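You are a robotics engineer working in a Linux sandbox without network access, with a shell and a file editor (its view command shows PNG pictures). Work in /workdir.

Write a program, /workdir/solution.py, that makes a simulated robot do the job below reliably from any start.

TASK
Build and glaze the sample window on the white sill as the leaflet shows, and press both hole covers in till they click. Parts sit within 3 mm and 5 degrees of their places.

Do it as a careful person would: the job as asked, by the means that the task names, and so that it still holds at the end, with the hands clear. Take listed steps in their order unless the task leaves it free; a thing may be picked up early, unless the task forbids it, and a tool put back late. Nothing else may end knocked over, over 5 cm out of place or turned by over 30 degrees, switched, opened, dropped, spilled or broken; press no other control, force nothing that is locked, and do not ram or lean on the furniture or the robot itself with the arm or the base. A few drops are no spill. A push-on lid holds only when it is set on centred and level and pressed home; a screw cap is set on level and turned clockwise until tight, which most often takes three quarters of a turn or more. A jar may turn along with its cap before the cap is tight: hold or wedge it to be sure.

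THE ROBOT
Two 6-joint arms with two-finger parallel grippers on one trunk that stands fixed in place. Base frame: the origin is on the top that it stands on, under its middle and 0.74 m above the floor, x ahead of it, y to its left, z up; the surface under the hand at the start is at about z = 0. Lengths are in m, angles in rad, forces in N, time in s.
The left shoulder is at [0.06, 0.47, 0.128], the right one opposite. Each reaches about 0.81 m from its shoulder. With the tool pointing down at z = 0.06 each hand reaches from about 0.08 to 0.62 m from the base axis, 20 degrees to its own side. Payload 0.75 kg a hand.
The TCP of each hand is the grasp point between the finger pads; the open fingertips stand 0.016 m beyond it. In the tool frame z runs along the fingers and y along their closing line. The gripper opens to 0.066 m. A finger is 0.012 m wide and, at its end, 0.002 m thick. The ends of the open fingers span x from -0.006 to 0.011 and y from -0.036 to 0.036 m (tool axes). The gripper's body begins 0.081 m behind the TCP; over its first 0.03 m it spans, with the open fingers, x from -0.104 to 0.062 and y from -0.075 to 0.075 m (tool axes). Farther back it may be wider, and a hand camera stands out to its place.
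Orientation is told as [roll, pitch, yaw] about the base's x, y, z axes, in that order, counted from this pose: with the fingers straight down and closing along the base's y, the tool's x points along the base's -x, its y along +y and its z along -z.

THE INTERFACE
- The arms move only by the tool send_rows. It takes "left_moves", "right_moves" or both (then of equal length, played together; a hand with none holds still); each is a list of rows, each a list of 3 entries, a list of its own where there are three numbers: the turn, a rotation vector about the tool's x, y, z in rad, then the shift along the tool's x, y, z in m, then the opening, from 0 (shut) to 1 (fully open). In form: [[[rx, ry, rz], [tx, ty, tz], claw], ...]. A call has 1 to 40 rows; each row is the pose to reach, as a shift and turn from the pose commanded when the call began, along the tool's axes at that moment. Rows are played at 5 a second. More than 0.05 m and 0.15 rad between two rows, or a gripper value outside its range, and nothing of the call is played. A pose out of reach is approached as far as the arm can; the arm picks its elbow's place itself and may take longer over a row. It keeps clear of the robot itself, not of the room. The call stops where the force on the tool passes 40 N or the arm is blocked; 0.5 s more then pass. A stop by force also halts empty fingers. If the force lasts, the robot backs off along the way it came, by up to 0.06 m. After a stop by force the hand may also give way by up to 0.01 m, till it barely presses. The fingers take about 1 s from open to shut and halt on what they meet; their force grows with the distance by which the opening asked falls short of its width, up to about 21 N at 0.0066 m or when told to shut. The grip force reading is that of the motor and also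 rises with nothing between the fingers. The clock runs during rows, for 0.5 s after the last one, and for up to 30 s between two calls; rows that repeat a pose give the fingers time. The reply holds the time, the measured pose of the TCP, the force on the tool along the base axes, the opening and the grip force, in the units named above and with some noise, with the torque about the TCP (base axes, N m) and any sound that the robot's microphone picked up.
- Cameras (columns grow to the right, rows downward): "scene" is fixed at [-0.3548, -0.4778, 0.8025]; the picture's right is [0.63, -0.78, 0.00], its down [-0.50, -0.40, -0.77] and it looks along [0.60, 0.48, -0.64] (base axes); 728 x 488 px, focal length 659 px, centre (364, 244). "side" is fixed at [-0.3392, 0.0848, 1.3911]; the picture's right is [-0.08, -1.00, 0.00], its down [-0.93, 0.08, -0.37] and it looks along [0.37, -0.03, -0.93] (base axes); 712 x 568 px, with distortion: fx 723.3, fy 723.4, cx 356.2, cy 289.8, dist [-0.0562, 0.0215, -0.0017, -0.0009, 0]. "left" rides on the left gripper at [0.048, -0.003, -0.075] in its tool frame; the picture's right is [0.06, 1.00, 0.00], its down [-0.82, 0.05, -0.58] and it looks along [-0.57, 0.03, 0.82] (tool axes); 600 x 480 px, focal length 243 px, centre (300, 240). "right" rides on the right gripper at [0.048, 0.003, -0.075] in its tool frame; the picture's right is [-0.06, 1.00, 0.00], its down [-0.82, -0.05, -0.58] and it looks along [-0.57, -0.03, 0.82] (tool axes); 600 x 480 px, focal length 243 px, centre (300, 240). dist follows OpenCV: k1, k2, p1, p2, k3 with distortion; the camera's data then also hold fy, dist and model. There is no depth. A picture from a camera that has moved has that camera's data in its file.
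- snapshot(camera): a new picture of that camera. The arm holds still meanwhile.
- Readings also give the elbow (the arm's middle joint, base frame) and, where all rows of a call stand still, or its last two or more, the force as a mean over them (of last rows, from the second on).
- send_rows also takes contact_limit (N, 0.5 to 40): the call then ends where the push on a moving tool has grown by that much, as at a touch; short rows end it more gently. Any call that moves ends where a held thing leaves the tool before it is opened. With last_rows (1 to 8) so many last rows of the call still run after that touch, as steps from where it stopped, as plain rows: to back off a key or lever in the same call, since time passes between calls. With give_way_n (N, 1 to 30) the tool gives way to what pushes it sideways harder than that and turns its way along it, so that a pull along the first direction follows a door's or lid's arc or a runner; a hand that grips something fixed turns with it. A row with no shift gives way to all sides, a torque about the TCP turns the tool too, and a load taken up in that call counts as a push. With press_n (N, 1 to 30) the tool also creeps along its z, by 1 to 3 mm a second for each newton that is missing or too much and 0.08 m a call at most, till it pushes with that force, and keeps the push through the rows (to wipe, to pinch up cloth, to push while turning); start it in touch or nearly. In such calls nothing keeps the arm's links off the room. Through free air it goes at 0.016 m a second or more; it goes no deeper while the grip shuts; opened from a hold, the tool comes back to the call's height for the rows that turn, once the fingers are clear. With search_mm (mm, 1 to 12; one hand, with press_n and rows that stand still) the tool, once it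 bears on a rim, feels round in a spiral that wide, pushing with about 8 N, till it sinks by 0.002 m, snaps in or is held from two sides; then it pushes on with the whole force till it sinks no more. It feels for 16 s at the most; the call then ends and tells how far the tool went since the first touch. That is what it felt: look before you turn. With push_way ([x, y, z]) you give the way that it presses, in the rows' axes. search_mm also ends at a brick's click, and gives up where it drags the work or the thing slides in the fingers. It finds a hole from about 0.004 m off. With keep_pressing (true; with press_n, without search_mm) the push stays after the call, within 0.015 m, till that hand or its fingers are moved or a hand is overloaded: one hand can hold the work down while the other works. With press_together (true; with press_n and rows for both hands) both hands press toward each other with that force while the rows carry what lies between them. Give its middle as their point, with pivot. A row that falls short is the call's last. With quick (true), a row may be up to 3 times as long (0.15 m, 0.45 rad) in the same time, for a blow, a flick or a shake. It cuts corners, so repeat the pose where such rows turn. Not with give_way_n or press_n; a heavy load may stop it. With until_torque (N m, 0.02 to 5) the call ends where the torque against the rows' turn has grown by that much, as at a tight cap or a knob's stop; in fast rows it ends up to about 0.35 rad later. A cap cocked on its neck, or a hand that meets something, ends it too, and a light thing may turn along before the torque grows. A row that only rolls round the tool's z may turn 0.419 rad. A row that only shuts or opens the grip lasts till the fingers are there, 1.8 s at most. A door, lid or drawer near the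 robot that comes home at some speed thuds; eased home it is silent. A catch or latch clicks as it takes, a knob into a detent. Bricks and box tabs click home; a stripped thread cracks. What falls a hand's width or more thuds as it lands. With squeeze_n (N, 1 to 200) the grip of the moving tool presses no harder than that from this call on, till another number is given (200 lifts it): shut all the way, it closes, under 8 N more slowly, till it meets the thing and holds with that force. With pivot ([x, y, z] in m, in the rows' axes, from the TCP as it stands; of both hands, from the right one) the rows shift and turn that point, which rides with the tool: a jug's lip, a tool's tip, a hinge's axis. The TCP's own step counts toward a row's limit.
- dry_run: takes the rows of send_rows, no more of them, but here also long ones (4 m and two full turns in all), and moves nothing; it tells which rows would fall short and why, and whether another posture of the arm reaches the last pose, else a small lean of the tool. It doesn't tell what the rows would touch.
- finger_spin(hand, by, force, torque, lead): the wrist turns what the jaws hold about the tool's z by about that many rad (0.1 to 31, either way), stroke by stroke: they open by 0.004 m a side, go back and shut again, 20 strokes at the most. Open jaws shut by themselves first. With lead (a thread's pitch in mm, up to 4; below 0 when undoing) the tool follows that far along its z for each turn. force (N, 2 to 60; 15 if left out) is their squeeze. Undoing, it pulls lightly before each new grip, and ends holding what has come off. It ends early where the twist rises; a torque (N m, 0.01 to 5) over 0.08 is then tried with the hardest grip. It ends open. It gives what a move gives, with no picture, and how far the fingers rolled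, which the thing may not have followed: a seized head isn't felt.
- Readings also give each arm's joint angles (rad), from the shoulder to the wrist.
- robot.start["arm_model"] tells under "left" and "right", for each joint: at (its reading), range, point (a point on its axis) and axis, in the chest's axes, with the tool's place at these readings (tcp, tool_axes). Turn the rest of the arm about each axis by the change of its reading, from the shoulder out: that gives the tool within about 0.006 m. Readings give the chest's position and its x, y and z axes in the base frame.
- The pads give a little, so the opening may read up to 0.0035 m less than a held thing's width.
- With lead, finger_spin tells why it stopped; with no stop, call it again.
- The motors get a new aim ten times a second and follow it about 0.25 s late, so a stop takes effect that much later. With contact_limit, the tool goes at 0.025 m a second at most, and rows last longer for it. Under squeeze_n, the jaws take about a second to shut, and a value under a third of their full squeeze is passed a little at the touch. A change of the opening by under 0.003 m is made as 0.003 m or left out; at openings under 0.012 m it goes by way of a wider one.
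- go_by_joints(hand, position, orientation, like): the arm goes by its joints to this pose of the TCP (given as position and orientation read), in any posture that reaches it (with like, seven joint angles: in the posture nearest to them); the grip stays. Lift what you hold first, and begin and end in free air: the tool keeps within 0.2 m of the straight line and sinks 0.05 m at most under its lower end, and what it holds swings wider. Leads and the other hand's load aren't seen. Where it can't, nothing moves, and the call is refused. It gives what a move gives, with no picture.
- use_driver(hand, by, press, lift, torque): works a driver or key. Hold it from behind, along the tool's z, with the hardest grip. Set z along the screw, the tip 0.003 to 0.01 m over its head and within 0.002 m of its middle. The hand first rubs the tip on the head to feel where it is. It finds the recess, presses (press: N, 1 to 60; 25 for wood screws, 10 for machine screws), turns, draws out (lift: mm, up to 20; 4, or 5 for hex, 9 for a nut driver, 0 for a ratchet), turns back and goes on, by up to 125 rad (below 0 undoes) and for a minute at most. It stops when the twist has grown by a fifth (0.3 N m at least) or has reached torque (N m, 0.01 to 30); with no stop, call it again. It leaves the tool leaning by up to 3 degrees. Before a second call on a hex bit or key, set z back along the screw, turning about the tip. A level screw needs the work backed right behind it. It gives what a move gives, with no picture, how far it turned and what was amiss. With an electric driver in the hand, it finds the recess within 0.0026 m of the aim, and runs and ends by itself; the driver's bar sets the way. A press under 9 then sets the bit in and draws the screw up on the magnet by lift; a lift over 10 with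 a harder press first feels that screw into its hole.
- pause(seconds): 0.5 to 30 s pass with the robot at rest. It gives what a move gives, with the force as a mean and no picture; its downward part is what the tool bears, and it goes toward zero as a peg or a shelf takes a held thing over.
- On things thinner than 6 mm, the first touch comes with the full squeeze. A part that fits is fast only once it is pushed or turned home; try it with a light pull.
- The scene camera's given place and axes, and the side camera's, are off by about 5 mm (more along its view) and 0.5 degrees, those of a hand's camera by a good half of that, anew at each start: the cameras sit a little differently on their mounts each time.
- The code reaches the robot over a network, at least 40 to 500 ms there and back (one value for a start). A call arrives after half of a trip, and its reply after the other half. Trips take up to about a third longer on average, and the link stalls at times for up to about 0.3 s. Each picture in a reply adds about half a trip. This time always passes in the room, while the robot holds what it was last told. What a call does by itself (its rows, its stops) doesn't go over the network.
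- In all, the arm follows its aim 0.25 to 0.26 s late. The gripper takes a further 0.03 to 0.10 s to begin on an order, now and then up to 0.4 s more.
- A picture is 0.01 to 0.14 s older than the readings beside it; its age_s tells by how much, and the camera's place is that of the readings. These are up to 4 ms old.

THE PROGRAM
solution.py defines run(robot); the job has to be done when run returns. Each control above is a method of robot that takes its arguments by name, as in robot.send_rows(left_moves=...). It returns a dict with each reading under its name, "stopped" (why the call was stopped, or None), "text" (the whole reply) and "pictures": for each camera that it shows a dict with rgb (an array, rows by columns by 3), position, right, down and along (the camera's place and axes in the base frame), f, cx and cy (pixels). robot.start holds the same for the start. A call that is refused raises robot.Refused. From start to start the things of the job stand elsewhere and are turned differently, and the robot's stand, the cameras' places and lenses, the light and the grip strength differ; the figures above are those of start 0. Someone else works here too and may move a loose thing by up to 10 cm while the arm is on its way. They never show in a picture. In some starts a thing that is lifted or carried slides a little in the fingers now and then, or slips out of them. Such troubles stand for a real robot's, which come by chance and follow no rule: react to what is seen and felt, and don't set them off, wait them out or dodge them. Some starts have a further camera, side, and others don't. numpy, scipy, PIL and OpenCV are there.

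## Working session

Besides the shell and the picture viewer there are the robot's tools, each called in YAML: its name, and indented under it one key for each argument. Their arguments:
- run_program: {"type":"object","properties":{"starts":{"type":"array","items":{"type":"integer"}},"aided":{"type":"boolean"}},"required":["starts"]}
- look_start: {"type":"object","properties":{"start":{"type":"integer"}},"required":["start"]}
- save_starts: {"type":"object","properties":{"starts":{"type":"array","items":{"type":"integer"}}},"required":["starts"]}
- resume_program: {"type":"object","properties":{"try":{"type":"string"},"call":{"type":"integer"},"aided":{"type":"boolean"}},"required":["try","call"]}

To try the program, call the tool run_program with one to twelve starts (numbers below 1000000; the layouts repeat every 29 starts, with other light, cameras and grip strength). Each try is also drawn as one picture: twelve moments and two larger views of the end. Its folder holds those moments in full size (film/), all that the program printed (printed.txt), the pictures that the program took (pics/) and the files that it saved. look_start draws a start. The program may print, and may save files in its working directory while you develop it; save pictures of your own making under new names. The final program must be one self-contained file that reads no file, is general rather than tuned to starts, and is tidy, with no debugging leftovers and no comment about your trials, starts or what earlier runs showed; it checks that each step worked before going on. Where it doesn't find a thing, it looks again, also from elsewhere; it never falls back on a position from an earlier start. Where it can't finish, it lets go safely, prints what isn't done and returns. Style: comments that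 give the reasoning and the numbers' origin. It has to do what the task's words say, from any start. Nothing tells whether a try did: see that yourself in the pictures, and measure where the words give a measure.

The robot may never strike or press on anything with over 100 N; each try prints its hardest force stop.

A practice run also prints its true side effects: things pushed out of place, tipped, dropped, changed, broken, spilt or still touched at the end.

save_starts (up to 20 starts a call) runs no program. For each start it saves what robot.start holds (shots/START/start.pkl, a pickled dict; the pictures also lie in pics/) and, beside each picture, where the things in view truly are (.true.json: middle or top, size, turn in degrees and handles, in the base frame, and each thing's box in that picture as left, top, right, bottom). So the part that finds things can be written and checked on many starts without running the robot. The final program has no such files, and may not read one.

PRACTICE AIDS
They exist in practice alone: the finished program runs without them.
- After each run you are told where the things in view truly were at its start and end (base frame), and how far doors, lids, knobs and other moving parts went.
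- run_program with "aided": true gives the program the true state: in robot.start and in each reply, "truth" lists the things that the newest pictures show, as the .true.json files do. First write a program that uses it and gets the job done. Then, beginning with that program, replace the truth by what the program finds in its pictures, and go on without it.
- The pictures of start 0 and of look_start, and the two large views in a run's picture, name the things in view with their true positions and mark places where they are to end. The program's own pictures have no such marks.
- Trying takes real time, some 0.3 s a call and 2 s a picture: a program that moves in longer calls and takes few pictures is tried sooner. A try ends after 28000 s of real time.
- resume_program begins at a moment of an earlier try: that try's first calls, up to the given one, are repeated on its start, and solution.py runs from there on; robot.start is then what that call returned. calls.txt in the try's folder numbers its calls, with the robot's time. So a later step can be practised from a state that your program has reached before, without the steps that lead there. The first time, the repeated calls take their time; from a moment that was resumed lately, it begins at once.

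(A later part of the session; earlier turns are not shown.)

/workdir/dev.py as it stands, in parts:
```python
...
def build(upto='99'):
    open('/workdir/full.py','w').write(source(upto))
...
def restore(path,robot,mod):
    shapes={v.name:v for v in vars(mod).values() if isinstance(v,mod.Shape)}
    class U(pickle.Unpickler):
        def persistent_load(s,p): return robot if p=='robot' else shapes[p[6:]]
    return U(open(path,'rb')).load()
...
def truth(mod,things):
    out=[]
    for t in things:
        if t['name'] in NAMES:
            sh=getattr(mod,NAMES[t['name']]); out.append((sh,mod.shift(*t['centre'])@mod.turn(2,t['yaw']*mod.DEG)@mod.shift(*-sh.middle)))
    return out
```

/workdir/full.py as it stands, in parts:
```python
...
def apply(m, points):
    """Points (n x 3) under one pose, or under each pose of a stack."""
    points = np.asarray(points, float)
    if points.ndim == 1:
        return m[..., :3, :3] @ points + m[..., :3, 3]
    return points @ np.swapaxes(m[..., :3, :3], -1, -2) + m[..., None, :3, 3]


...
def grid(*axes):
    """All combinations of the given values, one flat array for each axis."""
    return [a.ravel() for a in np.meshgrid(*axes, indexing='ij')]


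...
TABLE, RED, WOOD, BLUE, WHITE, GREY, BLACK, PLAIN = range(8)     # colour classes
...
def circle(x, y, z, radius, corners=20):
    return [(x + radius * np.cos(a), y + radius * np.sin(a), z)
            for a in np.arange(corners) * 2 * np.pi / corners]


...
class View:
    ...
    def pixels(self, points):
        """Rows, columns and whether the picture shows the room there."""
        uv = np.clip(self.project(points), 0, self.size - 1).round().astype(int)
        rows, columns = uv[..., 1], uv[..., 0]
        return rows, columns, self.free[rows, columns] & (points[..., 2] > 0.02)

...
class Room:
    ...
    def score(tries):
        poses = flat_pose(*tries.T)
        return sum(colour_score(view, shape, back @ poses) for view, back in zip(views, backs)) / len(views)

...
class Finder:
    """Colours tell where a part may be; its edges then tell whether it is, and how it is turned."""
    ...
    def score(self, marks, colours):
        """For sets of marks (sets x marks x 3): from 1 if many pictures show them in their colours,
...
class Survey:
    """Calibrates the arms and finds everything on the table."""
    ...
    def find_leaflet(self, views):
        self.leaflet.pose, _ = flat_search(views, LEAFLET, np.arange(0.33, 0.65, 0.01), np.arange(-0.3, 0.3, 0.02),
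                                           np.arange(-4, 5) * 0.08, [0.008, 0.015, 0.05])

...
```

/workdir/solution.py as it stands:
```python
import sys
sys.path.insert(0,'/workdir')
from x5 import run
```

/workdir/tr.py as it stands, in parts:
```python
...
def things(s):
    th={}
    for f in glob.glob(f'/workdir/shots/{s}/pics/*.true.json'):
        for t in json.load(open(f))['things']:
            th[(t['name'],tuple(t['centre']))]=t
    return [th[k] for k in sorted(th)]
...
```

```bash
cd /workdir; cat src/80_plan.py src/85_places.py src/90_hands.py
```

```text
# ---------------------------------------------------------------------------
# Choosing how to carry a part
# ---------------------------------------------------------------------------

PAD = np.array([3.5, 0, 10]) * MM       # the middle of the pads' contact, in the tool frame
BACK_OFF = 0.045        # a grasp is begun and ended this far back along the fingers
SPARE = 0.014           # how much wider than a part the fingers open
X, Y, Z = np.eye(3)
SLIDE = np.stack(grid((-33, 28), (-78, -39, 0, 39, 78), (-108, -73)), 1) * MM


class Grasps:
    """The ways to hold a shape: tool poses in its frame, with their widths and costs.

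    A family is a closing line, the width along it, and places (mm) for the pads with a cost
    each. The hand may come from any side round the closing line, either way round."""

    def __init__(self, shape, *families):
        rows = []
        for line, width, places in families:
            first = np.cross(line, Z) if abs(line[2]) < 0.5 else X
            for angle, sign, (*place, cost) in itertools.product(np.arange(0, 360, 7.5) * DEG, (-1, 1), places):
                ahead = np.cos(angle) * first + np.sin(angle) * np.cross(line, first)
                tool = np.eye(4)
                tool[:3, :3] = np.stack([np.cross(sign * line, ahead), sign * line, ahead], 1)
                tool[:3, 3] = np.array(place) * MM - tool[:3, :3] @ PAD
                rows.append((tool, width * MM, cost))
        tools, widths, costs = map(np.array, zip(*rows))
        local = apply(inverse(tools), shape.skin)
        local[..., 1] = np.abs(local[..., 1])
        keep = box_distance(local, BODY_BOXES) > 0.003
        self.tools, self.widths, self.costs = tools[keep], widths[keep], costs[keep]


def post_grasps(shape):
    """Across the flat sides; over the grooves' lips only if the post lies on a flat side."""
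    middle, width = shape.middle[0] / MM, (shape.high[0] - shape.low[0]) / MM
    return Grasps(shape, (Y, 36, [(0, 0, 66, 0), (0, 0, 86, 1), (0, 0, 52, 1)]),
                  (X, width, [(middle, y, z, 2) for y in (-9, 9) for z in (52, 84)]))


GRASPS = {
    SPIGOT: Grasps(SPIGOT, (X, 16, [(0, y, z, 0.1 * abs(y)) for y in (-6, 0, 6) for z in (16, 30)]),
                   (Y, 28, [(x, 0, z, 0.25 * abs(x)) for x in (-4, 0, 4) for z in (16, 30)])),
    BLOCK: Grasps(BLOCK, (X, 26, [(0, y, z, cost) for y in (-5.5, 5.5) for z, cost in ((13, 0), (6, 1))]),
                  (Y, 22, [(0, 0, 5, 2), (-7, 0, 10, 2), (7, 0, 10, 2), (0, 0, 12, 2)])),
    STILE: post_grasps(STILE), MULLION: post_grasps(MULLION),
    RAIL: Grasps(RAIL, (Y, 36, [(0, 0, 23.5, 0)])),
    COVER: Grasps(COVER, *[(turn(2, a)[:3, 1], 21, [(0, 0, 14, 0)]) for a in np.arange(0, 180, 15) * DEG]),
}
for pane in PANES:
    GRASPS[pane] = Grasps(pane, (Y, 5.5, [(x, 0, z, 0.02 * abs(x) + cost) for x in (-14, 0, 14)
                                          for z, cost in ((62, 0), (84, 1))]))


class Stop:
    """Poses where a part could be taken or left, and what each grasp would cost there.

    rise is how far it has to go straight up to be free. costs[arm, pose, grasp] holds what
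    reach and tilt tell at once; exact() adds the costly check against the things around."""

    def __init__(self, room, thing, poses, rise, spare=SPARE, wanted=None):
        self.room, self.poses, self.rise, self.spare = room, np.array(poses), rise, spare
        self.grasps = GRASPS[thing.shape]
        self.points = room.obstacles(thing)
        self.known = {}
        self.costs = np.full((2, len(self.poses), len(self.grasps.tools)), np.inf)
        upright = self.poses[:, None, 2, :3] @ -self.grasps.tools[:, :3, 2].T
        for a, arm in enumerate(room.arms):
            i, k = np.nonzero((upright[:, 0] > np.cos(70 * DEG)) & (True if wanted is None else wanted[a]))
            tools = self.poses[i] @ self.grasps.tools[k]
            joints = arm.solve(self.way(tools))
            ok = in_range(joints).all(0)
            ok[ok] = hand_height(tools[ok], 0.03) > 1.5 * MM
            # The robot keeps the fingers' slide about 0.1 m off the arm's own upright axis.
            from_foot = norm(apply(tools, SLIDE)[..., :2] - arm.shoulder[:2]).min(-1)
            ok &= from_foot > 0.085
            # A nearly straight elbow and a joint near its stop both follow small steps poorly.
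            tilt = np.arccos(np.minimum(upright[i, 0, k], 1))
            cost = (tilt ** 2 + 3 * tilt ** 4 + 2 * np.maximum(0.85 - joints[..., 2].min(0), 0)
                    + 2 * np.maximum(0.25 - np.minimum(joints - JOINT_LOW, JOINT_HIGH - joints).min((0, 2)), 0)
                    + ramp(from_foot, 0.115, 0.085))
            self.costs[a, i[ok], k[ok]] = cost[ok]

    def way(self, tools):
        return np.array([tools, tools @ shift(z=-BACK_OFF), shift(z=self.rise) @ tools])

    def exact(self, a, i, k):
        if (a, i, k) not in self.known:
            arm, ends = self.room.arms[a], self.way(self.poses[i] @ self.grasps.tools[k])
            tools = np.vstack([ends, (ends[0] + ends[1:]) / 2])
            room = self.room.clearance(arm, arm.solve(tools), self.points, self.grasps.widths[k] + self.spare)
            crowding = ramp(room, 0.02, 0).sum() * 0.3
            free = room.min() > -0.5 * MM
            inward = arm.shoulder[:2] - ends[0, :2, 3]
            if free and norm(inward) < 0.21:
                # Near its own foot the robot has a say. The aim leads the hand by some millimetres.
                free = arm.allowed(shift(*(inward / norm(inward) * 3 * MM), -3 * MM) @ ends[0])
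            self.known[a, i, k] = self.costs[a, i, k] + crowding if free else np.inf
        return self.known[a, i, k]

    def usable(self, count):
        """For each arm and grasp, the exact cost at its best pose; only the count cheapest
        of each arm are worked out, and the others read infinite."""
        out = np.full(self.costs.shape[::2], np.inf)
        for a in range(2):
            rough = self.costs[a].min(0) + self.grasps.costs
            for k in np.argsort(rough)[:np.isfinite(rough).sum()]:
                out[a, k] = min(self.exact(a, i, k) for i in np.flatnonzero(np.isfinite(self.costs[a, :, k])))
                if np.isfinite(out[a]).sum() >= count:
                    break
        return out


def cheapest(rough, exact, patience=150):
    """The index with the least exact cost, trying them by their rough cost, which is never more."""
    best, least = None, np.inf
    for flat in np.argsort(rough, axis=None)[:patience]:
        index = np.unravel_index(flat, rough.shape)
        if rough[index] >= least:
            break
        cost = exact(*index)
        if cost < least:
            best, least = index, cost
    return best, least


class Carry:
    """One arm takes the part with grasp and leaves it at pose; place is set if that is its seat."""

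    def __init__(self, arm, grasp, width, pose, place=None):
        self.arm, self.grasp, self.width, self.pose, self.place = arm, grasp, width, pose, place


class Planner:
    """The next carry that brings a part nearer to its place."""

    def __init__(self, room, thing, place, seat):
        self.room, self.thing, self.place = room, thing, place
        self.grasps = GRASPS[thing.shape]
        self.start = Stop(room, thing, [thing.pose], 0.035 if thing.shape in PANES else 0.015)
        self.goal = Stop(room, thing, seat @ place.turns, place.entry + 0.01, place.spare)

    def carry(self, a, k, pose, place=None):
        return Carry(self.room.arms[a], self.grasps.tools[k], self.grasps.widths[k], pose, place)

    def direct(self):
        start, goal, own = self.start, self.goal, self.grasps.costs
        best, cost = cheapest(start.costs + goal.costs + own,
                              lambda a, i, k: start.exact(a, 0, k) + goal.exact(a, i, k) + own[k])
        return best and self.carry(best[0], best[2], goal.poses[best[1]], self.place), cost

    def free_spots(self):
        """Places on the table with 0.06 m of room all round, where both arms can get."""
        spots = np.stack(grid(np.arange(0.09, 0.5, 0.03), np.arange(-0.3, 0.301, 0.03)), 1)
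        points = self.start.points[self.start.points[:, 2] < 0.2, :2]
        room = cKDTree(points).query(spots)[0]
        keep = room > 0.045
        return spots[keep], ramp(room[keep], 0.09, 0.045)

    def by_the_table(self):
        """Set the part down where the same or the other hand can take it as its place needs."""
        own = self.grasps.costs
        first, second = self.start.usable(14) + own, self.goal.usable(8) + own
        spots, crowded = self.free_spots()
        yaws = np.arange(0, 360, 30) * DEG
        poses = flat_pose(spots[:, None, 0], spots[:, None, 1], yaws).reshape(-1, 4, 4)
        rest = Stop(self.room, self.thing, poses, 0.015, wanted=np.isfinite(first) | np.isfinite(second))
        legs = [rest.costs + leg[:, None] for leg in (first, second)]
        extra = np.repeat(crowded, len(yaws))

        def leg(n, i):
            return cheapest(legs[n][:, i], lambda a, k: rest.exact(a, i, k) + (first, second)[n][a, k], 6)

        best, cost = cheapest(legs[0].min((0, 2)) + legs[1].min((0, 2)) + extra,
                              lambda i: leg(0, i)[1] + leg(1, i)[1] + extra[i], 60)
        return best and self.carry(*leg(0, best[0])[0], poses[best[0]]), cost

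    def choose(self):
        carry, cost = self.direct()
        if cost > 4:
            other, other_cost = self.by_the_table()
            if other_cost + 1.5 < cost:
                carry = other
        if carry is None:
            raise Trouble(f'no way to bring the {self.thing.shape.name} to its place')
        return carry


# ---------------------------------------------------------------------------
# The window, as the leaflet shows it
# ---------------------------------------------------------------------------

class Place:
    """Where a part belongs, in the sill's frame (mm).

    entry: how far over its seat it first meets what takes it. ways: how many turns about the
    upright leave it the same. spare: how much wider than the part the fingers may open there."""

    def __init__(self, name, shape, y, z, yaw, entry, ways=2, spare=12):
        self.name, self.shape, self.entry, self.spare = name, shape, entry * MM, spare * MM
        self.pose = shift(0, y * MM, z * MM) @ turn(2, yaw * DEG)
        self.turns = turn(2, np.arange(ways) * 2 * np.pi / ways)
        self.watched = shape in (*PANES, RAIL)
        self.thing = None       # the part, once it is seated


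def window():
    """The places in the leaflet's order. Left is the robot's left, toward +y."""
    posts = {'left': SOCKET_Y, 'middle': 0, 'right': -SOCKET_Y}
    block_z = SILL_TOP - RECESS_DEPTH
    rail_z = SILL_TOP + POST_HEIGHT - RAIL_SHOULDER
    places = [Place(f'{side} spigot', SPIGOT, y, SILL_TOP - SOCKET_DEPTH, 90, SOCKET_DEPTH)
              for side, y in posts.items()]
    places += [Place(f'setting block {n + 1}', BLOCK, y, block_z, 90, RECESS_DEPTH, spare=3.5)
               for n, y in enumerate(reversed(RECESS_Y))]
    places += [Place(f'{side} stile', STILE, posts[side], SILL_TOP, yaw, 46 - SOCKET_DEPTH, ways=1)
               for side, yaw in (('left', -90), ('right', 90))]
    places.append(Place('mullion', MULLION, 0, SILL_TOP, 90, 46 - SOCKET_DEPTH))
    pane_z = block_z + 7.7
    places += [Place(shape.name, shape, y / 2, pane_z, 90, SILL_TOP + POST_HEIGHT - pane_z)
               for shape, y in ((GREEN_PANE, SOCKET_Y), (BLUE_PANE, -SOCKET_Y))]
    places.append(Place('head rail', RAIL, 0, rail_z, 90, RAIL_SHOULDER))
    places += [Place(f'{side} hole cover', COVER, posts[side], rail_z + RAIL_TOP - COVER_STEM, 0, COVER_STEM, ways=1)
               for side in ('left', 'right')]
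    return places


# ---------------------------------------------------------------------------
# Taking, carrying and seating parts
# ---------------------------------------------------------------------------

TIPS = np.array([3.5, 0, 16.3]) * MM    # the middle of the shut fingertips, in the tool frame


class Lost(Trouble):
    """The part is not where it was thought to be."""


def offset(pose, goal):
    """By how much pose misses goal: the shift of its origin and the turn, in the base's axes."""
    return np.r_[pose[:3, 3] - goal[:3, 3], to_twist(pose @ inverse(goal))[3:]]


class Hands:
    def __init__(self, room, jig, places):
        self.room, self.jig, self.places = room, jig, places

    def move(self, arm, goal, **options):
        stopped = arm.glide(goal, **options)
        if stopped:
            raise Trouble(stopped)

    def see_loose(self, view, thing, slack):
        """Correct a resting part's pose from a close picture."""
        frame = shift(*apply(thing.pose, thing.shape.middle))
        reaches = (12, 8, 6, 4, 3, 2) if slack > 3 * MM else (6, 4, 3, 2)
        fit = fit_edges(thing.shape, thing.pose, [(view, view.pose)], frame, [slack, slack, MM, 0.005, 0.005, 0.1],
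                        reaches, self.room.blockers(thing))
        if fit.support < 0.45:
            raise Lost(f'the {thing.shape.name} is not where it was')
        thing.pose = fit.pose

    def see_window(self, view, near):
        """The correction that brings this picture's arm into line with the sill, near that point."""
        room = self.room
        built = joined([(JIG, np.eye(4))] + [(p.shape, p.pose) for p in self.places if p.thing])
        blockers = [(a.holding.shape, a.pose() @ a.holding.in_hand) for a in room.arms if a.holding]
        blockers.append(room.hand(room.other(view.arm)))
        fit = fit_edges(built, self.jig.pose, [(view, view.pose)], shift(*near),
                        [3 * MM, 3 * MM, 2 * MM, 0.01, 0.01, 0.01], (8, 6, 4, 3, 2), blockers)
        return self.jig.pose @ inverse(fit.pose) if fit.merit > 0.4 else np.eye(4)

    def see_held(self, arm, near=None, watched=False):
        """Correct the pose of a part in the hand, where it may have slid or swung between the pads.

        Near the window, tells the correction for the arm there. A watching hand sees what this
        one can't: how far a long part, which its own camera sees end on, sticks out each way."""
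        thing, views = arm.holding, [arm.look()]
        if watched:
            views.append(self.room.other(arm).look())
        fixes = [np.eye(4) if near is None else self.see_window(view, near) for view in views]
        sights = [(view, fix @ view.pose) for view, fix in zip(views, fixes)]
        tool = sights[0][1] @ inverse(arm.mount)
        pads = tool @ shift(*PAD)
        down = -pads[2, :3] * [1, 0, 1]
        blockers = [(shape, pose) for shape, pose in self.room.blockers(thing) if shape not in PANES]

        def fits(slides, swings):
            for slide, swing in itertools.product(slides, swings):
                start = pads @ shift(*down * slide * MM) @ turn(1, swing * DEG) @ shift(*-PAD) @ thing.in_hand
                yield fit_edges(thing.shape, start, sights, pads, [2 * MM, 0.5 * MM, 2 * MM, 0.02, 0.04, 0.02],
                                (10, 7, 5, 3, 2), blockers)

        fit = best_fit(fits((0, 5, 10, 15, 20, -5), [0]), 0.75)
        if fit.merit < 0.6:
            fit = best_fit([fit, *fits((0, 7, 14), (-6, 6, -13, 13, -22, 22))])
        if fit.merit < 0.4:
            raise Trouble(f'the {thing.shape.name} does not show in the hand as it should')
        thing.in_hand = inverse(tool) @ fit.pose
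        return fixes[0]

    def take(self, thing, carry):
        room, arm = self.room, carry.arm
        room.park(room.other(arm))
        arm.opening = carry.width + SPARE
        room.travel(arm, arm.solve(thing.pose @ carry.grasp @ shift(z=-BACK_OFF)))
        self.see_loose(arm.look(), thing, 6 * MM)
        for back in (0.024, 0.01, 0.0):
            self.move(arm, thing.pose @ carry.grasp @ shift(z=-back))
        self.see_loose(arm.look(), thing, 2 * MM)
        arm.grip(0)
        if abs(arm.gap - carry.width + MM) > 2.5 * MM:
            raise Lost(f'the fingers did not close on the {thing.shape.name}')
        thing.in_hand, arm.holding = inverse(arm.pose()) @ thing.pose, thing
        self.move(arm, shift(z=0.035 if thing.shape in PANES else 0.015) @ arm.pose())

    def let_go(self, arm, spare):
        thing = arm.holding
        thing.pose = arm.pose() @ thing.in_hand
        arm.grip(arm.gap + MM + spare)
        arm.holding = thing.in_hand = None
        self.move(arm, arm.pose() @ shift(z=-BACK_OFF), pace=0.008)

    def lower(self, arm, pose, height, **options):
        """Bring the held part to that height over pose; tells how far from pose it then is."""
        self.move(arm, shift(z=height) @ pose @ inverse(arm.holding.in_hand), **options)
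        return offset(arm.pose() @ arm.holding.in_hand, pose)

    def set_down(self, thing, carry):
        arm = carry.arm
        self.room.travel(arm, arm.solve(shift(z=0.03) @ carry.pose @ carry.grasp))
        self.see_held(arm)
        for height in (0.018, 0.008):
            self.lower(arm, carry.pose, height)
        self.lower(arm, carry.pose, -0.001, pace=0.005, free=False)
        self.let_go(arm, SPARE)
        self.see_loose(arm.look(), thing, 4 * MM)

    def seat(self, thing, carry):
        room, arm, place = self.room, carry.arm, carry.place
        rim = apply(carry.pose, [0, 0, place.entry])
        room.travel(arm, arm.solve(shift(z=place.entry + 0.025) @ carry.pose @ inverse(thing.in_hand)))
        watched = place.watched and room.watch(arm, rim, yaw_of(self.jig.pose), place.entry + 0.025)

        def look():
            pose = inverse(self.see_held(arm, rim, watched)) @ carry.pose
            miss = offset(arm.pose() @ thing.in_hand, pose)
            print('   is at', miss * [1e3, 1e3, 1e3, 57, 57, 57])
            return pose, miss

        pose, miss = look()
        for attempt in range(4):
            self.lower(arm, pose, place.entry + 0.013)
            pose, miss = look()
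            self.lower(arm, pose, place.entry + 0.005)
            self.lower(arm, pose, max(place.entry - 0.006, -0.002), pace=0.006, free=False)
            pose, miss = look()
            if miss[2] < place.entry - 0.003 and norm(miss[3:5]) < 0.03:
                break
            self.move(arm, shift(z=0.025) @ arm.pose())
        else:
            raise Trouble('on the rim')
        if place.entry > 0.02:
            self.lower(arm, pose, 0.016, pace=0.008, free=False)
            pose, miss = look()
        self.lower(arm, pose, -0.002 * (thing.shape is not COVER), pace=0.005, free=False)
        look()
        self.let_go(arm, place.spare)
        arm.look()
        thing.pose, thing.fixed, place.thing = carry.pose, True, thing

    def press(self, arm, place):
        """Push a cover home with the shut fingertips, a little harder each time, till it clicks."""
        top = apply(self.jig.pose @ place.pose, [0, 0, COVER_TOP * MM])
        arm.grip(0)
        top = apply(inverse(self.see_window(arm.look(), top)), top)
        tool = shift(*(top - apply(arm.pose(), TIPS))) @ arm.pose()
        for height in (0.02, 0.009):
            self.move(arm, shift(z=height) @ tool)
        for depth in np.arange(0, 0.015, 0.002):
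            self.move(arm, shift(z=-depth) @ tool, pace=0.005, free=False)
            if 'click' in str(arm.link.readings.get('heard')) or arm.reading('contact_force')[2] > 33:
                break
        self.move(arm, shift(z=0.04) @ tool)
        arm.look()
```

```bash
cd /workdir; cat dev.py spy.py x5.py g1.py show.sh; ls runs
```

```text
import glob, os, pickle, signal, time, sys, numpy as np, cv2
np.set_printoptions(precision=2,suppress=True,linewidth=200)
def source(upto='99'):
    return ''.join(open(f).read() for f in sorted(glob.glob('/workdir/src/*.py')) if os.path.basename(f)[:2]<=upto)
def load(g,upto='99'):
    for f in sorted(glob.glob('/workdir/src/*.py')):
        if os.path.basename(f)[:2]<=upto: exec(compile(open(f).read(),f,'exec'),g)
class Refused(Exception): pass
class Still:
    Refused=Refused
    def __init__(s,start): s.start=start
def draw(g,view,camera,shape,pose,im=None,sc=1,col=(255,0,255),blockers=()):
    if im is None: im=cv2.resize(view.rgb[...,::-1],None,fx=sc,fy=sc,interpolation=cv2.INTER_CUBIC)
    _,uv,_=g['edge_samples'](view,camera,shape,pose,blockers,spacing=2.5/sc); q=((uv+.5)*sc-.5).round().astype(int); im[q[:,1],q[:,0]]=col
    return im
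def build(upto='99'):
    open('/workdir/full.py','w').write(source(upto))
def pack(r):
    r=dict(r)
    if r.get('pictures'): r['pictures']={k:{**c,'rgb':cv2.imencode('.png',np.asarray(c['rgb']),[cv2.IMWRITE_PNG_COMPRESSION,1])[1]} for k,c in r['pictures'].items()}
    return r
def unpack(r):
    r=dict(r)
    if r.get('pictures'): r['pictures']={k:{**c,'rgb':cv2.imdecode(c['rgb'],1)} for k,c in r['pictures'].items()}
    return r
def alarm(*a): raise End('dev alarm')
class Logged:
    def __init__(s,robot,n=0,limit=400,seconds=900):
        s.limit=limit; s.seconds=seconds; s.t0=time.time(); signal.signal(signal.SIGALRM,alarm); signal.alarm(int(seconds+900)); s.r=robot; s.start=robot.start; s.Refused=robot.Refused; s.f=open('log.pkl','wb'); s.n=n; s.put('start',{},robot.start); s.truth=robot.start.get('truth')
    def put(s,name,k,r): pickle.dump((name,k,pack(r)),s.f); s.f.flush()
    def __getattr__(s,name):
        if name.startswith('_'): raise AttributeError(name)
        def f(**k):
            s.n+=1
            if s.n>s.limit or time.time()-s.t0>s.seconds: raise End('dev limit: %d calls, %.0f s'%(s.n,time.time()-s.t0))
            try: r=getattr(s.r,name)(**k)
            except s.Refused as e: s.put(name,k,{'refused':str(e)}); raise
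            s.put(name,k,r)
            if name=='snapshot': s.truth=r.get('truth')
            return r
        return f
def rundir(run): return glob.glob('/workdir/runs/%03d_*'%run)[0] if isinstance(run,int) else run
def readlog(run):
    out=[]; f=open(rundir(run)+'/log.pkl','rb')
    while True:
        try: out.append(pickle.load(f))
        except EOFError: return out
class End(BaseException): pass
class Replay:
    Refused=Refused
    def __init__(s,run,n=0,stop=None):
        s.L=readlog(run); s.start=unpack(s.L[0][2]); s.n=n; s.stop=stop; s.truth=s.start.get('truth')
    def __getattr__(s,name):
        if name.startswith('_'): raise AttributeError(name)
        def f(**k):
            s.n+=1
            if s.n>=len(s.L) or s.n==s.stop: raise End('end of log at %d'%s.n)
            nm,kk,r=s.L[s.n]
            if nm!=name or set(k)!=set(kk): raise End('diverged at %d: %s %s for %s %s'%(s.n,name,list(k),nm,list(kk)))
            if 'refused' in r: raise Refused(r['refused'])
            if name=='snapshot': s.truth=r.get('truth')
            return unpack(r)
        return f
def save(obj,path,mod):
    class P(pickle.Pickler):
        def persistent_id(s,o):
            if isinstance(o,(Logged,Replay,Still)): return 'robot'
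            if isinstance(o,mod.Shape): return 'shape:'+o.name
        def reducer_override(s,o):
            if isinstance(o,mod.View): [vars(o).pop(k,0) for k in('classes','tone','_classes')]
            return NotImplemented
    with open(path,'wb') as f: P(f).dump(obj)
def restore(path,robot,mod):
    shapes={v.name:v for v in vars(mod).values() if isinstance(v,mod.Shape)}
    class U(pickle.Unpickler):
        def persistent_load(s,p): return robot if p=='robot' else shapes[p[6:]]
    return U(open(path,'rb')).load()
def stub(module):
    build(); open('/workdir/solution.py','w').write("import sys\nsys.path.insert(0,'/workdir')\nfrom %s import run\n"%module)
NAMES={'frame spigot':'SPIGOT','white window stile':'STILE','white window mullion':'MULLION','blue setting block':'BLOCK','green tinted pane':'GREEN_PANE','blue tinted pane':'BLUE_PANE','white head rail':'RAIL','black hole cover':'COVER'}
def truth(mod,things):
    out=[]
    for t in things:
        if t['name'] in NAMES:
            sh=getattr(mod,NAMES[t['name']]); out.append((sh,mod.shift(*t['centre'])@mod.turn(2,t['yaw']*mod.DEG)@mod.shift(*-sh.middle)))
    return out
# development prints and overlays, patched in from outside
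import dev, full, numpy as np, cv2
from full import *
S=np.array([1e3]*3+[1/DEG]*3); G={'pics':True,'quiet':False}
def f1(v): return '['+' '.join('%.1f'%x for x in v)+']'
def install(robot):
    G['robot']=robot
    if G.get('on'): return
    G['on']=1
    glide=Arm.glide
    def g(s,goal,*a,**k):
        point=s.holding.in_hand[:3,3] if s.holding else PAD; z=apply(s.pose(),point)[2]; r=glide(s,goal,*a,**k)
        print('  %d %s glide dz %.1f miss %s rot %s F %s %s %s'%(G['robot'].n,s.side[0],(apply(goal,point)[2]-z)*1e3,f1((apply(s.pose(),point)-apply(goal,point))*1e3),f1(to_twist(s.pose()@inverse(goal))[3:]/DEG),f1(s.reading('contact_force')),sound(s),r or '')); return r
    Arm.glide=g
    grip=Arm.grip
    def gr(s,*a,**k):
        p=apply(s.pose(),PAD); r=grip(s,*a,**k); print('  %d grip %.1f -> %.1f moved %s %s'%(G['robot'].n,s.opening*1e3,s.gap*1e3,f1((apply(s.pose(),PAD)-p)*1e3),sound(s))); return r
    Arm.grip=gr
    look=Arm.look
    def lk(s):
        v=look(s); v.n=G['robot'].n; return v
    Arm.look=lk
    fe=full.fit_edges
    def f(shape,pose,sights,frame,*a,**k):
        r=fe(shape,pose,sights,frame,*a,**k)
        if not G['quiet']:
            print('  %d fit %s %.2f/%.0f %s'%(G['robot'].n,shape.name,r.support,r.found,f1(to_twist(inverse(frame)@r.pose@inverse(pose)@frame)*S)))
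            if G['pics']:
                for v,c in sights:
                    if not hasattr(v,'n'): continue
                    im=G.setdefault('ims',{}).get(v.n)
                    if len(G['ims'])>4: G['ims'].pop(min(G['ims']))
                    if im is None or r.merit>=im[1].get(shape.name,(0,))[0]:
                        d=im[1] if im else {}; d[shape.name]=(r.merit,shape,r.pose,c,a[2] if len(a)>2 else ()); G['ims'][v.n]=(0,d); o=None
                        for m,sh,p,cc,bl in d.values(): o=dev.draw(vars(full),v,cc,sh,p,o,sc=2,blockers=bl,col=(0,255,255) if sh.name=='window' else (255,0,255))
                        cv2.imwrite('o%03d.jpg'%v.n,o)
        return r
    full.fit_edges=f
def sound(arm):
    r=arm.link.readings; return ' '.join('%s=%s'%(k,r[k]) for k in r if 'sound' in k or 'heard' in k)
def tell(jig,shape):
    for t in G['robot'].truth or []:
        if getattr(full,dev.NAMES.get(t['name'],'STAND')) is shape:
            p=apply(inverse(jig),t['centre'])
            if abs(p[0])<.03 and abs(p[1])<.2: print('  truth',t['centre'],'yaw',t['yaw'],'tilt',t['tilt'],t['foot_top_z'])
def pad():
    # keeps the tool's reply short
    print('.'*1500)
import spy,os,sys,traceback
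from x2 import *
FROM='/workdir/runs/021_start0/s098.pkl'; UPTO=15
def run(robot):
    try: go(robot)
    finally: sys.stdout.flush()
def go(robot):
    if FROM is None:
        robot,s,room=setup(robot); room.things.append(Thing(RACK,flat_pose(.351,.415,0),True)); places=window(); hands=Hands(room,s.jig,places)
    else:
        robot=dev.Logged(robot); s,hands=dev.restore(FROM,robot,full); room=s.room; places=hands.places
        for a,b in zip(places,window()):
            if a.thing: a.thing.pose=s.jig.pose@b.pose
            b.thing=a.thing; a.__dict__.update(b.__dict__)
    spy.install(robot)
    for a in room.arms:
        if not hasattr(a,'lag'): a.lag=np.zeros(6); a.doubt=10.
    for n,pl in enumerate(places[:UPTO]):
        t=pl.thing or max([t for t in room.things if t.shape is pl.shape and not t.fixed],key=lambda t:t.pose[1,3])
        for tries in range(5):
            if pl.thing: break
            cy=Planner(room,t,pl,s.jig.pose@pl.pose).choose()
            print(pl.name,cy.arm.side,'tilt %.0f'%(np.sign(cy.grasp[2,0])*np.arccos(-(cy.pose@cy.grasp)[2,2].clip(-1,1))/DEG),'w',cy.width,'direct' if cy.place else cy.pose[:2,3])
            try: hands.take(t,cy); (hands.seat if cy.place else hands.set_down)(t,cy); spy.tell(s.jig.pose,t.shape); cy.place and t.shape is COVER and (hands.press(cy.arm,pl),spy.tell(s.jig.pose,t.shape))
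            except Trouble as e:
                print('TROUBLE',e); return; arm=cy.arm; arm.holding=t.in_hand=None; arm.opening=.05
                arm.glide(shift(z=.05)@arm.pose()); room.link.call('snapshot',camera='side'); print([(x['centre'],x['yaw'],x['tilt']) for x in robot.truth if dev.NAMES.get(x['name']) and getattr(full,dev.NAMES[x['name']]) is t.shape])
                c=[p for sh,p in dev.truth(full,robot.truth) if sh is t.shape and all(norm((o.pose-p)[:2,3])>.015 for o in room.things if o is not t and o.shape is sh)]
                if len(c)!=1 or abs(c[0][2,3])>.002: return
                t.pose=c[0]
            dev.save((s,hands),'s%03d.pkl'%robot.n,full)
        if not pl.thing: return
# detection on saved surveys
import dev; dev.build()
import full,tr,sys,time,glob
from full import *
def compare(s,k,verbose=True):
    T=dev.truth(full,tr.things(k%29)); out=[]; bad=0
    for t in s.parts:
        if t.pose is None: out.append(t.shape.name[:5]+' MISSING'); bad+=1; continue
        c=[p for sh,p in T if sh is t.shape]
        if not c: out.append(t.shape.name[:5]+' ?'); continue
        p=min(c,key=lambda p:norm(p[:2,3]-t.pose[:2,3])); d=(apply(t.pose,t.shape.middle)-apply(p,t.shape.middle))*1e3; per=360 if t.shape is STILE else 180
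        y=0 if t.shape is COVER else ((yaw_of(t.pose)-yaw_of(p))/DEG+per/2)%per-per/2
        w=norm(d)>4 or abs(y)>8; bad+=w; out.append('%s %.0f/%.0f%s'%(t.shape.name[:3],norm(d),y,'!!' if w else ''))
    return bad,' '.join(out)
if __name__=='__main__':
  chk=Finder.check
  def c(s,shapes,rest,place):
    r=chk(s,shapes,rest,place); m=apply(flat_pose(*place)@RESTS[shapes[0]][rest],shapes[0].marks)
    if V: print('   ',r[1].name,rest,(place[:2]*1e3).round(),'col %.2f sup %.2f found %.0f gain %.0f'%(s.score(m[None],shapes[0].colours)[0],r[0].support,r[0].found,r[0].gain))
    return r
  Finder.check=c; V='-v' in sys.argv
  for f in [a for a in sys.argv[1:] if a!='-v']:
    k=int(f.split('start')[1]); o=dev.restore(f'runs/{f}/survey.pkl',None,full); room=o.room; room.things=room.things[:1]
    s=Survey(room); s.jig.pose=o.jig.pose; s.find_leaflet(o.views); t=time.time(); s.search(o.views)
    L=[t_ for t_ in tr.things(k%29) if t_['name']=='leaflet'][0]
    print(k,'%.0fs'%(time.time()-t),*compare(s,k),'leaf',((apply(s.leaflet.pose,[.0965,0,0])[:2]-L['centre'][:2])*1e3).round(),'tray',None if s.tray.pose is None else s.tray.pose[:2,3],flush=True)
#!/bin/bash
# compact view of a run's prints
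cut -c1-150 /workdir/runs/$(printf %03d $1)_*/printed.txt | sed 's/ F \[[^ ]* [^ ]* / F[/; s/glide //; s/ rot \[[^]]*\]//' | sed -n "${2:-1},${3:-150}p"
003_start11
004_start0
005_start0
006_start0
007_start0
008_start0
008_start1
008_start12
008_start20
008_start27
008_start9
009_start0
010_start0
011_start0
012_start0
013_start0
014_start0
015_start0
016_start0
017_start0
018_start0
019_start0
019_start9
020_start0
021_start0
022_start0
```

```bash
cd /workdir; cat tr.py x2.py; ls shots | head -50 | tr '\n' ' '; ls runs/008_start0 runs/008_start0/pics | head -60; python -c "
import tr
for t in tr.things(0): print(t)
" | cut -c1-260
```

```text
import pickle,json,glob,numpy as np
def things(s):
    th={}
    for f in glob.glob(f'/workdir/shots/{s}/pics/*.true.json'):
        for t in json.load(open(f))['things']:
            th[(t['name'],tuple(t['centre']))]=t
    return [th[k] for k in sorted(th)]
def start(s): return pickle.load(open(f'/workdir/shots/{s}/start.pkl','rb'))
# physics experiment: pick things, show them to the other hand
import dev, full, time, tr
from full import *
PAD=np.array([3.5,0,10])*MM
def grasp(p,e,d):
    e=np.array(e,float); d=np.array(d,float); d/=norm(d); T=np.eye(4); T[:3,:3]=np.stack([np.cross(e,d),e,d],1); T[:3,3]=np.array(p)*MM-T[:3,:3]@PAD; return T
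def setup(robot,k=0):
    robot=dev.Logged(robot); s=dev.restore(f'/workdir/runs/008_start{k}/survey.pkl',robot,full); room=s.room
    for sh,p in dev.truth(full,tr.things(k)): room.things.append(Thing(sh,p))
    s.leaflet.pose=flat_pose(0.47,0.071,0); s.views=[]
    return robot,s,room
def near(room,x,y): return min(room.things,key=lambda t:norm(t.pose[:2,3]-[x,y]))
def rep(arm,tag,goal=None,pt=PAD):
    m='' if goal is None else 'miss %s rot %s'%((apply(arm.pose(),pt)-apply(goal,pt))*1e3,to_twist(arm.pose()@inverse(goal))[3:]/DEG)
    print(arm.link.robot.n,tag,m,'F',arm.reading('contact_force'),'gap',arm.gap,arm.link.readings['stopped'] or '')
def locate(room,t,v,slack=0.006):
    fr=shift(*apply(t.pose,t.shape.middle))
    f=fit_edges(t.shape,t.pose,[(v,v.pose)],fr,[slack,slack,1*MM,.005,.005,.1],(12,8,6,4,3,2),room.blockers(t))
    print('  locate',t.shape.name,'%.2f %.0f'%(f.support,f.found),to_twist(inverse(fr)@f.pose@inverse(t.pose)@fr)*[1e3,1e3,1e3,57,57,57]); t.pose=f.pose
    cv2.imwrite('o%03d.png'%room.link.robot.n,dev.draw(vars(full),v,v.pose,t.shape,t.pose,sc=2))
def inhand(room,arm,v):
    t=arm.holding; T=v.pose@inverse(arm.mount); fr=T@shift(*PAD)
    f=fit_edges(t.shape,T@t.in_hand,[(v,v.pose)],fr,[3*MM,.5*MM,3*MM,.02,.1,.02],(10,8,6,4,3,2))
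    print('  inhand','%.2f %.0f'%(f.support,f.found),to_twist(inverse(fr)@f.pose@inverse(T@t.in_hand)@fr)*[1e3,1e3,1e3,57,57,57]); t.in_hand=inverse(T)@f.pose
    cv2.imwrite('o%03d.png'%room.link.robot.n,dev.draw(vars(full),v,v.pose,t.shape,f.pose,sc=2))
def pick(room,arm,t,G,w,lift=0.04):
    arm.opening=min(w*MM+0.024,FULL_GAP)
    room.travel(arm,arm.solve(t.pose@G@shift(z=-0.05)))
    locate(room,t,arm.look())
    for b in (0.025,0.008,0):
        g=t.pose@G@shift(z=-b); arm.glide(g,PAD); rep(arm,'down',g)
    locate(room,t,arm.look())
    t.in_hand=inverse(arm.pose())@t.pose
    arm.grip(0); rep(arm,'shut',g); arm.holding=t
    g=shift(z=lift)@arm.pose(); r=arm.glide(g,PAD); rep(arm,'lift',g)
    if r: print(room.link.readings['text'])
    inhand(room,arm,arm.look())
def best(room,arm,t,Gs):
    Gs=[G for G in Gs if in_range(arm.solve(t.pose@G)) and in_range(arm.solve(t.pose@G@shift(z=-0.05)))]
    return min(Gs,key=lambda G:abs(arm.solve(t.pose@G)[5]))
def put_back(room,arm,t):
    G=inverse(t.in_hand); room.travel(arm,arm.solve(shift(z=.03)@t.pose@G))
    for b in (0.012,0.004,0):
        g=shift(z=b)@t.pose@G; arm.glide(g,PAD); rep(arm,'put',g)
    arm.grip(arm.gap+0.015); arm.holding=None; t.in_hand=None
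    arm.glide(arm.pose()@shift(z=-.05)); locate(room,t,arm.look())
def show(room,arm,t):
    # hold it level toward the other hand
    o=room.other(arm); sg=np.sign(arm.shoulder[1])
    T=shift(0.25,0,0.30)@turn(0,-sg*60*DEG)@turn(2,sg*90*DEG)@TOOL_DOWN
    room.travel(arm,arm.solve(T)); c=apply(arm.pose()@t.in_hand,t.shape.middle)
    for tilt,d in((75,.12),(55,.12),(90,.12)):
        U=turn(0,sg*tilt*DEG)@turn(2,sg*90*DEG)@TOOL_DOWN; U[:3,3]=c-U[:3,:3]@(o.mount[:3,3]+d*SIGHT)
        q=o.solve(U); print('show',q)
        if in_range(q):
            try: room.travel(o,q); o.look()
            except Trouble as e: print(e)
    room.park(o)
def run(robot):
    robot,s,room=setup(robot); L,R=room.arms
    t=near(room,.271,-.403)
    G=best(room,R,t,[grasp((0,0,15),(np.cos(a),np.sin(a),0),(0,0,-1)) for a in np.arange(12)*30*DEG])
    pick(room,R,t,G,21); show(room,R,t); put_back(room,R,t); room.park(R)
    t=near(room,.186,.384)
    G=best(room,L,t,[grasp((0,0,15),(0,e,0),(0,0,-1)) for e in(-1,1)])
    pick(room,L,t,G,22); show(room,L,t); put_back(room,L,t)
0 1 10 11 12 13 14 15 16 17 18 19 2 20 21 22 23 24 25 26 27 28 3 4 5 6 7 8 9 runs/008_start0:
calls.txt
film
film.png
log.pkl
pics
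printed.txt
solution.py
survey.pkl

runs/008_start0/pics:
000_left.json
000_left.png
000_right.json
000_right.png
000_scene.json
000_scene.png
000_side.json
000_side.png
004_left.json
004_left.png
006_left.json
006_left.png
009_left.json
009_left.png
012_left.json
012_left.png
014_left.json
014_left.png
018_left.json
018_left.png
021_left.json
021_left.png
024_left.json
024_left.png
026_left.json
026_left.png
029_left.json
029_left.png
031_left.json
031_left.png
034_left.json
034_left.png
038_right.json
038_right.png
040_right.json
040_right.png
043_right.json
043_right.png
046_right.json
046_right.png
048_right.json
048_right.png
052_right.json
052_right.png
054_right.json
054_right.png
058_right.json
058_right.png
060_right.json
{'name': 'black hole cover', 'centre': [0.271, -0.403, 0.008], 'size': [0.021, 0.021, 0.016], 'yaw': 27.0, 'tilt': 0, 'foot_top_z': [0.0, 0.016]}
{'name': 'black hole cover', 'centre': [0.502, -0.301, 0.008], 'size': [0.021, 0.021, 0.016], 'yaw': 136.0, 'tilt': 0, 'foot_top_z': [0.0, 0.016], 'box': [0, 228, 12, 238]}
{'name': 'blue setting block', 'centre': [0.085, 0.094, 0.009], 'size': [0.026, 0.022, 0.018], 'yaw': 15.0, 'tilt': 0, 'foot_top_z': [0.0, 0.018]}
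{'name': 'blue setting block', 'centre': [0.122, 0.264, 0.009], 'size': [0.026, 0.022, 0.018], 'yaw': -21.0, 'tilt': 0, 'foot_top_z': [0.0, 0.018]}
{'name': 'blue setting block', 'centre': [0.186, 0.384, 0.009], 'size': [0.026, 0.022, 0.018], 'yaw': 89.0, 'tilt': 0, 'foot_top_z': [0.0, 0.018]}
{'name': 'blue setting block', 'centre': [0.369, 0.104, 0.009], 'size': [0.026, 0.022, 0.018], 'yaw': -86.0, 'tilt': 0, 'foot_top_z': [0.0, 0.018], 'box': [282, 150, 305, 173]}
{'name': 'blue tinted pane', 'centre': [0.381, 0.415, 0.055], 'size': [0.151, 0.006, 0.098], 'yaw': -90.0, 'tilt': 0, 'foot_top_z': [0.006, 0.104], 'box': [478, 181, 600, 227]}
{'name': 'frame spigot', 'centre': [0.034, 0.094, 0.023], 'size': [0.016, 0.028, 0.046], 'yaw': 165.0, 'tilt': 0, 'foot_top_z': [0.0, 0.046]}
{'name': 'frame spigot', 'centre': [0.357, -0.102, 0.023], 'size': [0.016, 0.028, 0.046], 'yaw': -64.0, 'tilt': 0, 'foot_top_z': [0.0, 0.046], 'box': [72, 120, 129, 159]}
{'name': 'frame spigot', 'centre': [0.417, 0.017, 0.023], 'size': [0.016, 0.028, 0.046], 'yaw': -64.0, 'tilt': 0, 'foot_top_z': [0.0, 0.046], 'box': [210, 180, 235, 214]}
{'name': 'green tinted pane', 'centre': [0.321, 0.415, 0.055], 'size': [0.151, 0.006, 0.098], 'yaw': -90.0, 'tilt': 0, 'foot_top_z': [0.006, 0.104], 'box': [503, 130, 600, 159]}
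{'name': 'leaflet', 'centre': [0.566, 0.071, 0.133], 'size': [0.42, 0.193, 0.265], 'yaw': -90.0, 'tilt': 0, 'foot_top_z': [0.0, 0.265], 'box': [42, 227, 457, 480]}
{'name': 'white head rail', 'centre': [0.164, 0.041, 0.019], 'size': [0.38, 0.036, 0.037], 'yaw': -92.0, 'tilt': 0, 'foot_top_z': [0.0, 0.037]}
{'name': 'white window mullion', 'centre': [0.334, -0.336, 0.052], 'size': [0.041, 0.036, 0.104], 'yaw': 20.0, 'tilt': 0, 'foot_top_z': [0.0, 0.104]}
{'name': 'white window stile', 'centre': [0.268, -0.239, 0.052], 'size': [0.032, 0.036, 0.104], 'yaw': -155.0, 'tilt': 0, 'foot_top_z': [0.0, 0.104]}
{'name': 'white window stile', 'centre': [0.355, -0.404, 0.052], 'size': [0.032, 0.036, 0.104], 'yaw': -111.0, 'tilt': 0, 'foot_top_z': [0.0, 0.104]}
```

View /workdir/start0/pics/000_side.png

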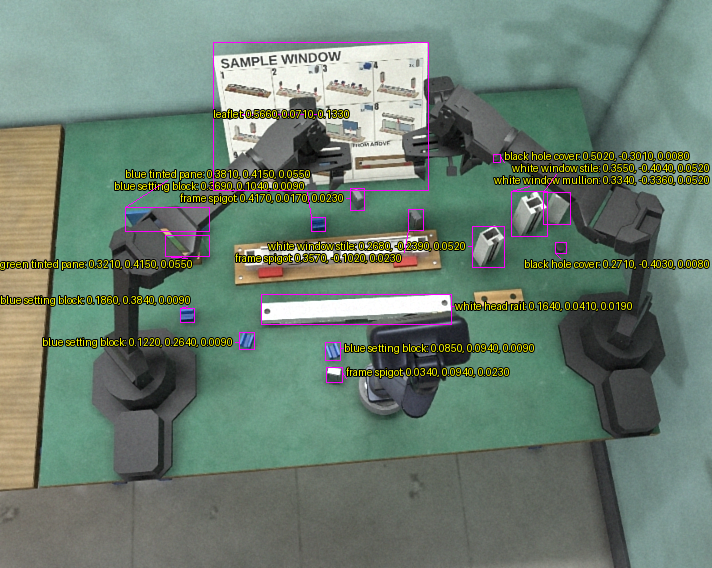

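View /workdir/start0/pics/000_scene.png

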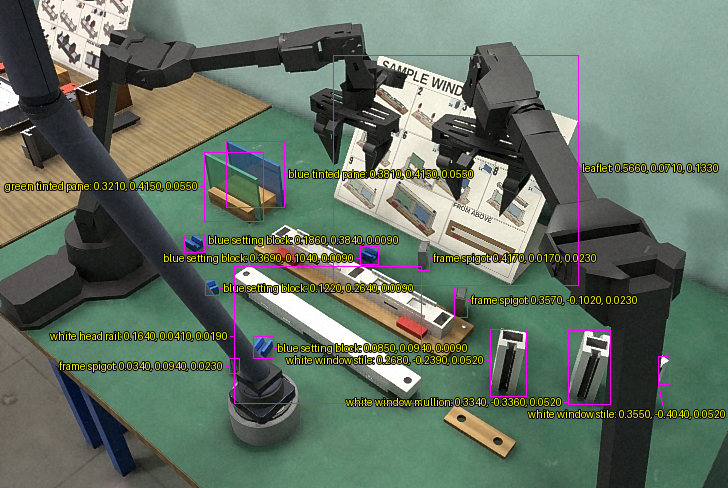

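```bash
cd /workdir; cat > g2.py <<'E'
import dev; dev.build()
import full,tr,sys,time
from full import *
ims=[]
for f in sys.argv[1:]:
    k=int(f.split('start')[1]); o=dev.restore(f'runs/{f}/survey.pkl',None,full); room=o.room; room.things=room.things[:1]
    s=Survey(room); s.jig.pose=o.jig.pose; s.find_leaflet(o.views)
    F=Finder(room,o.views)
    xs,ys=np.arange(0.72,-0.14,-0.002),np.arange(0.72,-0.72,-0.002)
    P=np.stack(grid(xs,ys,[0.0]),1)
    cols=[];W=[]
    for v,b,m in zip(F.views,F.backs,F.unexplained):
        p=apply(b,P); r,c,seen=v.pixels(p); w=seen*m[r,c]*(p[:,2]<0.6)
        cols.append(np.where(w[:,None]>0,v.rgb[r,c],np.nan).astype(np.float32))
    med=np.nanmedian(np.array(cols),0); im=np.nan_to_num(med).reshape(len(xs),len(ys),3)[...,::-1].astype(np.uint8).copy()
    sc=F.score((P+[0,0,.008])[:,None],TABLE).reshape(len(xs),len(ys))
    im2=cv2.cvtColor(((sc+1)*127).astype(np.uint8),cv2.COLOR_GRAY2BGR)
    for sh,p in dev.truth(full,tr.things(k%29)):
        c=apply(p,sh.middle); cv2.circle(im2,(int((0.72-c[1])/.002),int((0.72-c[0])/.002)),3,(0,0,255),-1)
    ims.append(np.hstack([im,im2]))
cv2.imwrite('v/map.png',np.vstack(ims))
E
timeout 500 python g2.py 008_start0 008_start12 008_start27 2>&1 | tail -3
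```

```text
/workdir/g2.py:15: RuntimeWarning: All-NaN slice encountered
  med=np.nanmedian(np.array(cols),0); im=np.nan_to_num(med).reshape(len(xs),len(ys),3)[...,::-1].astype(np.uint8).copy()
```

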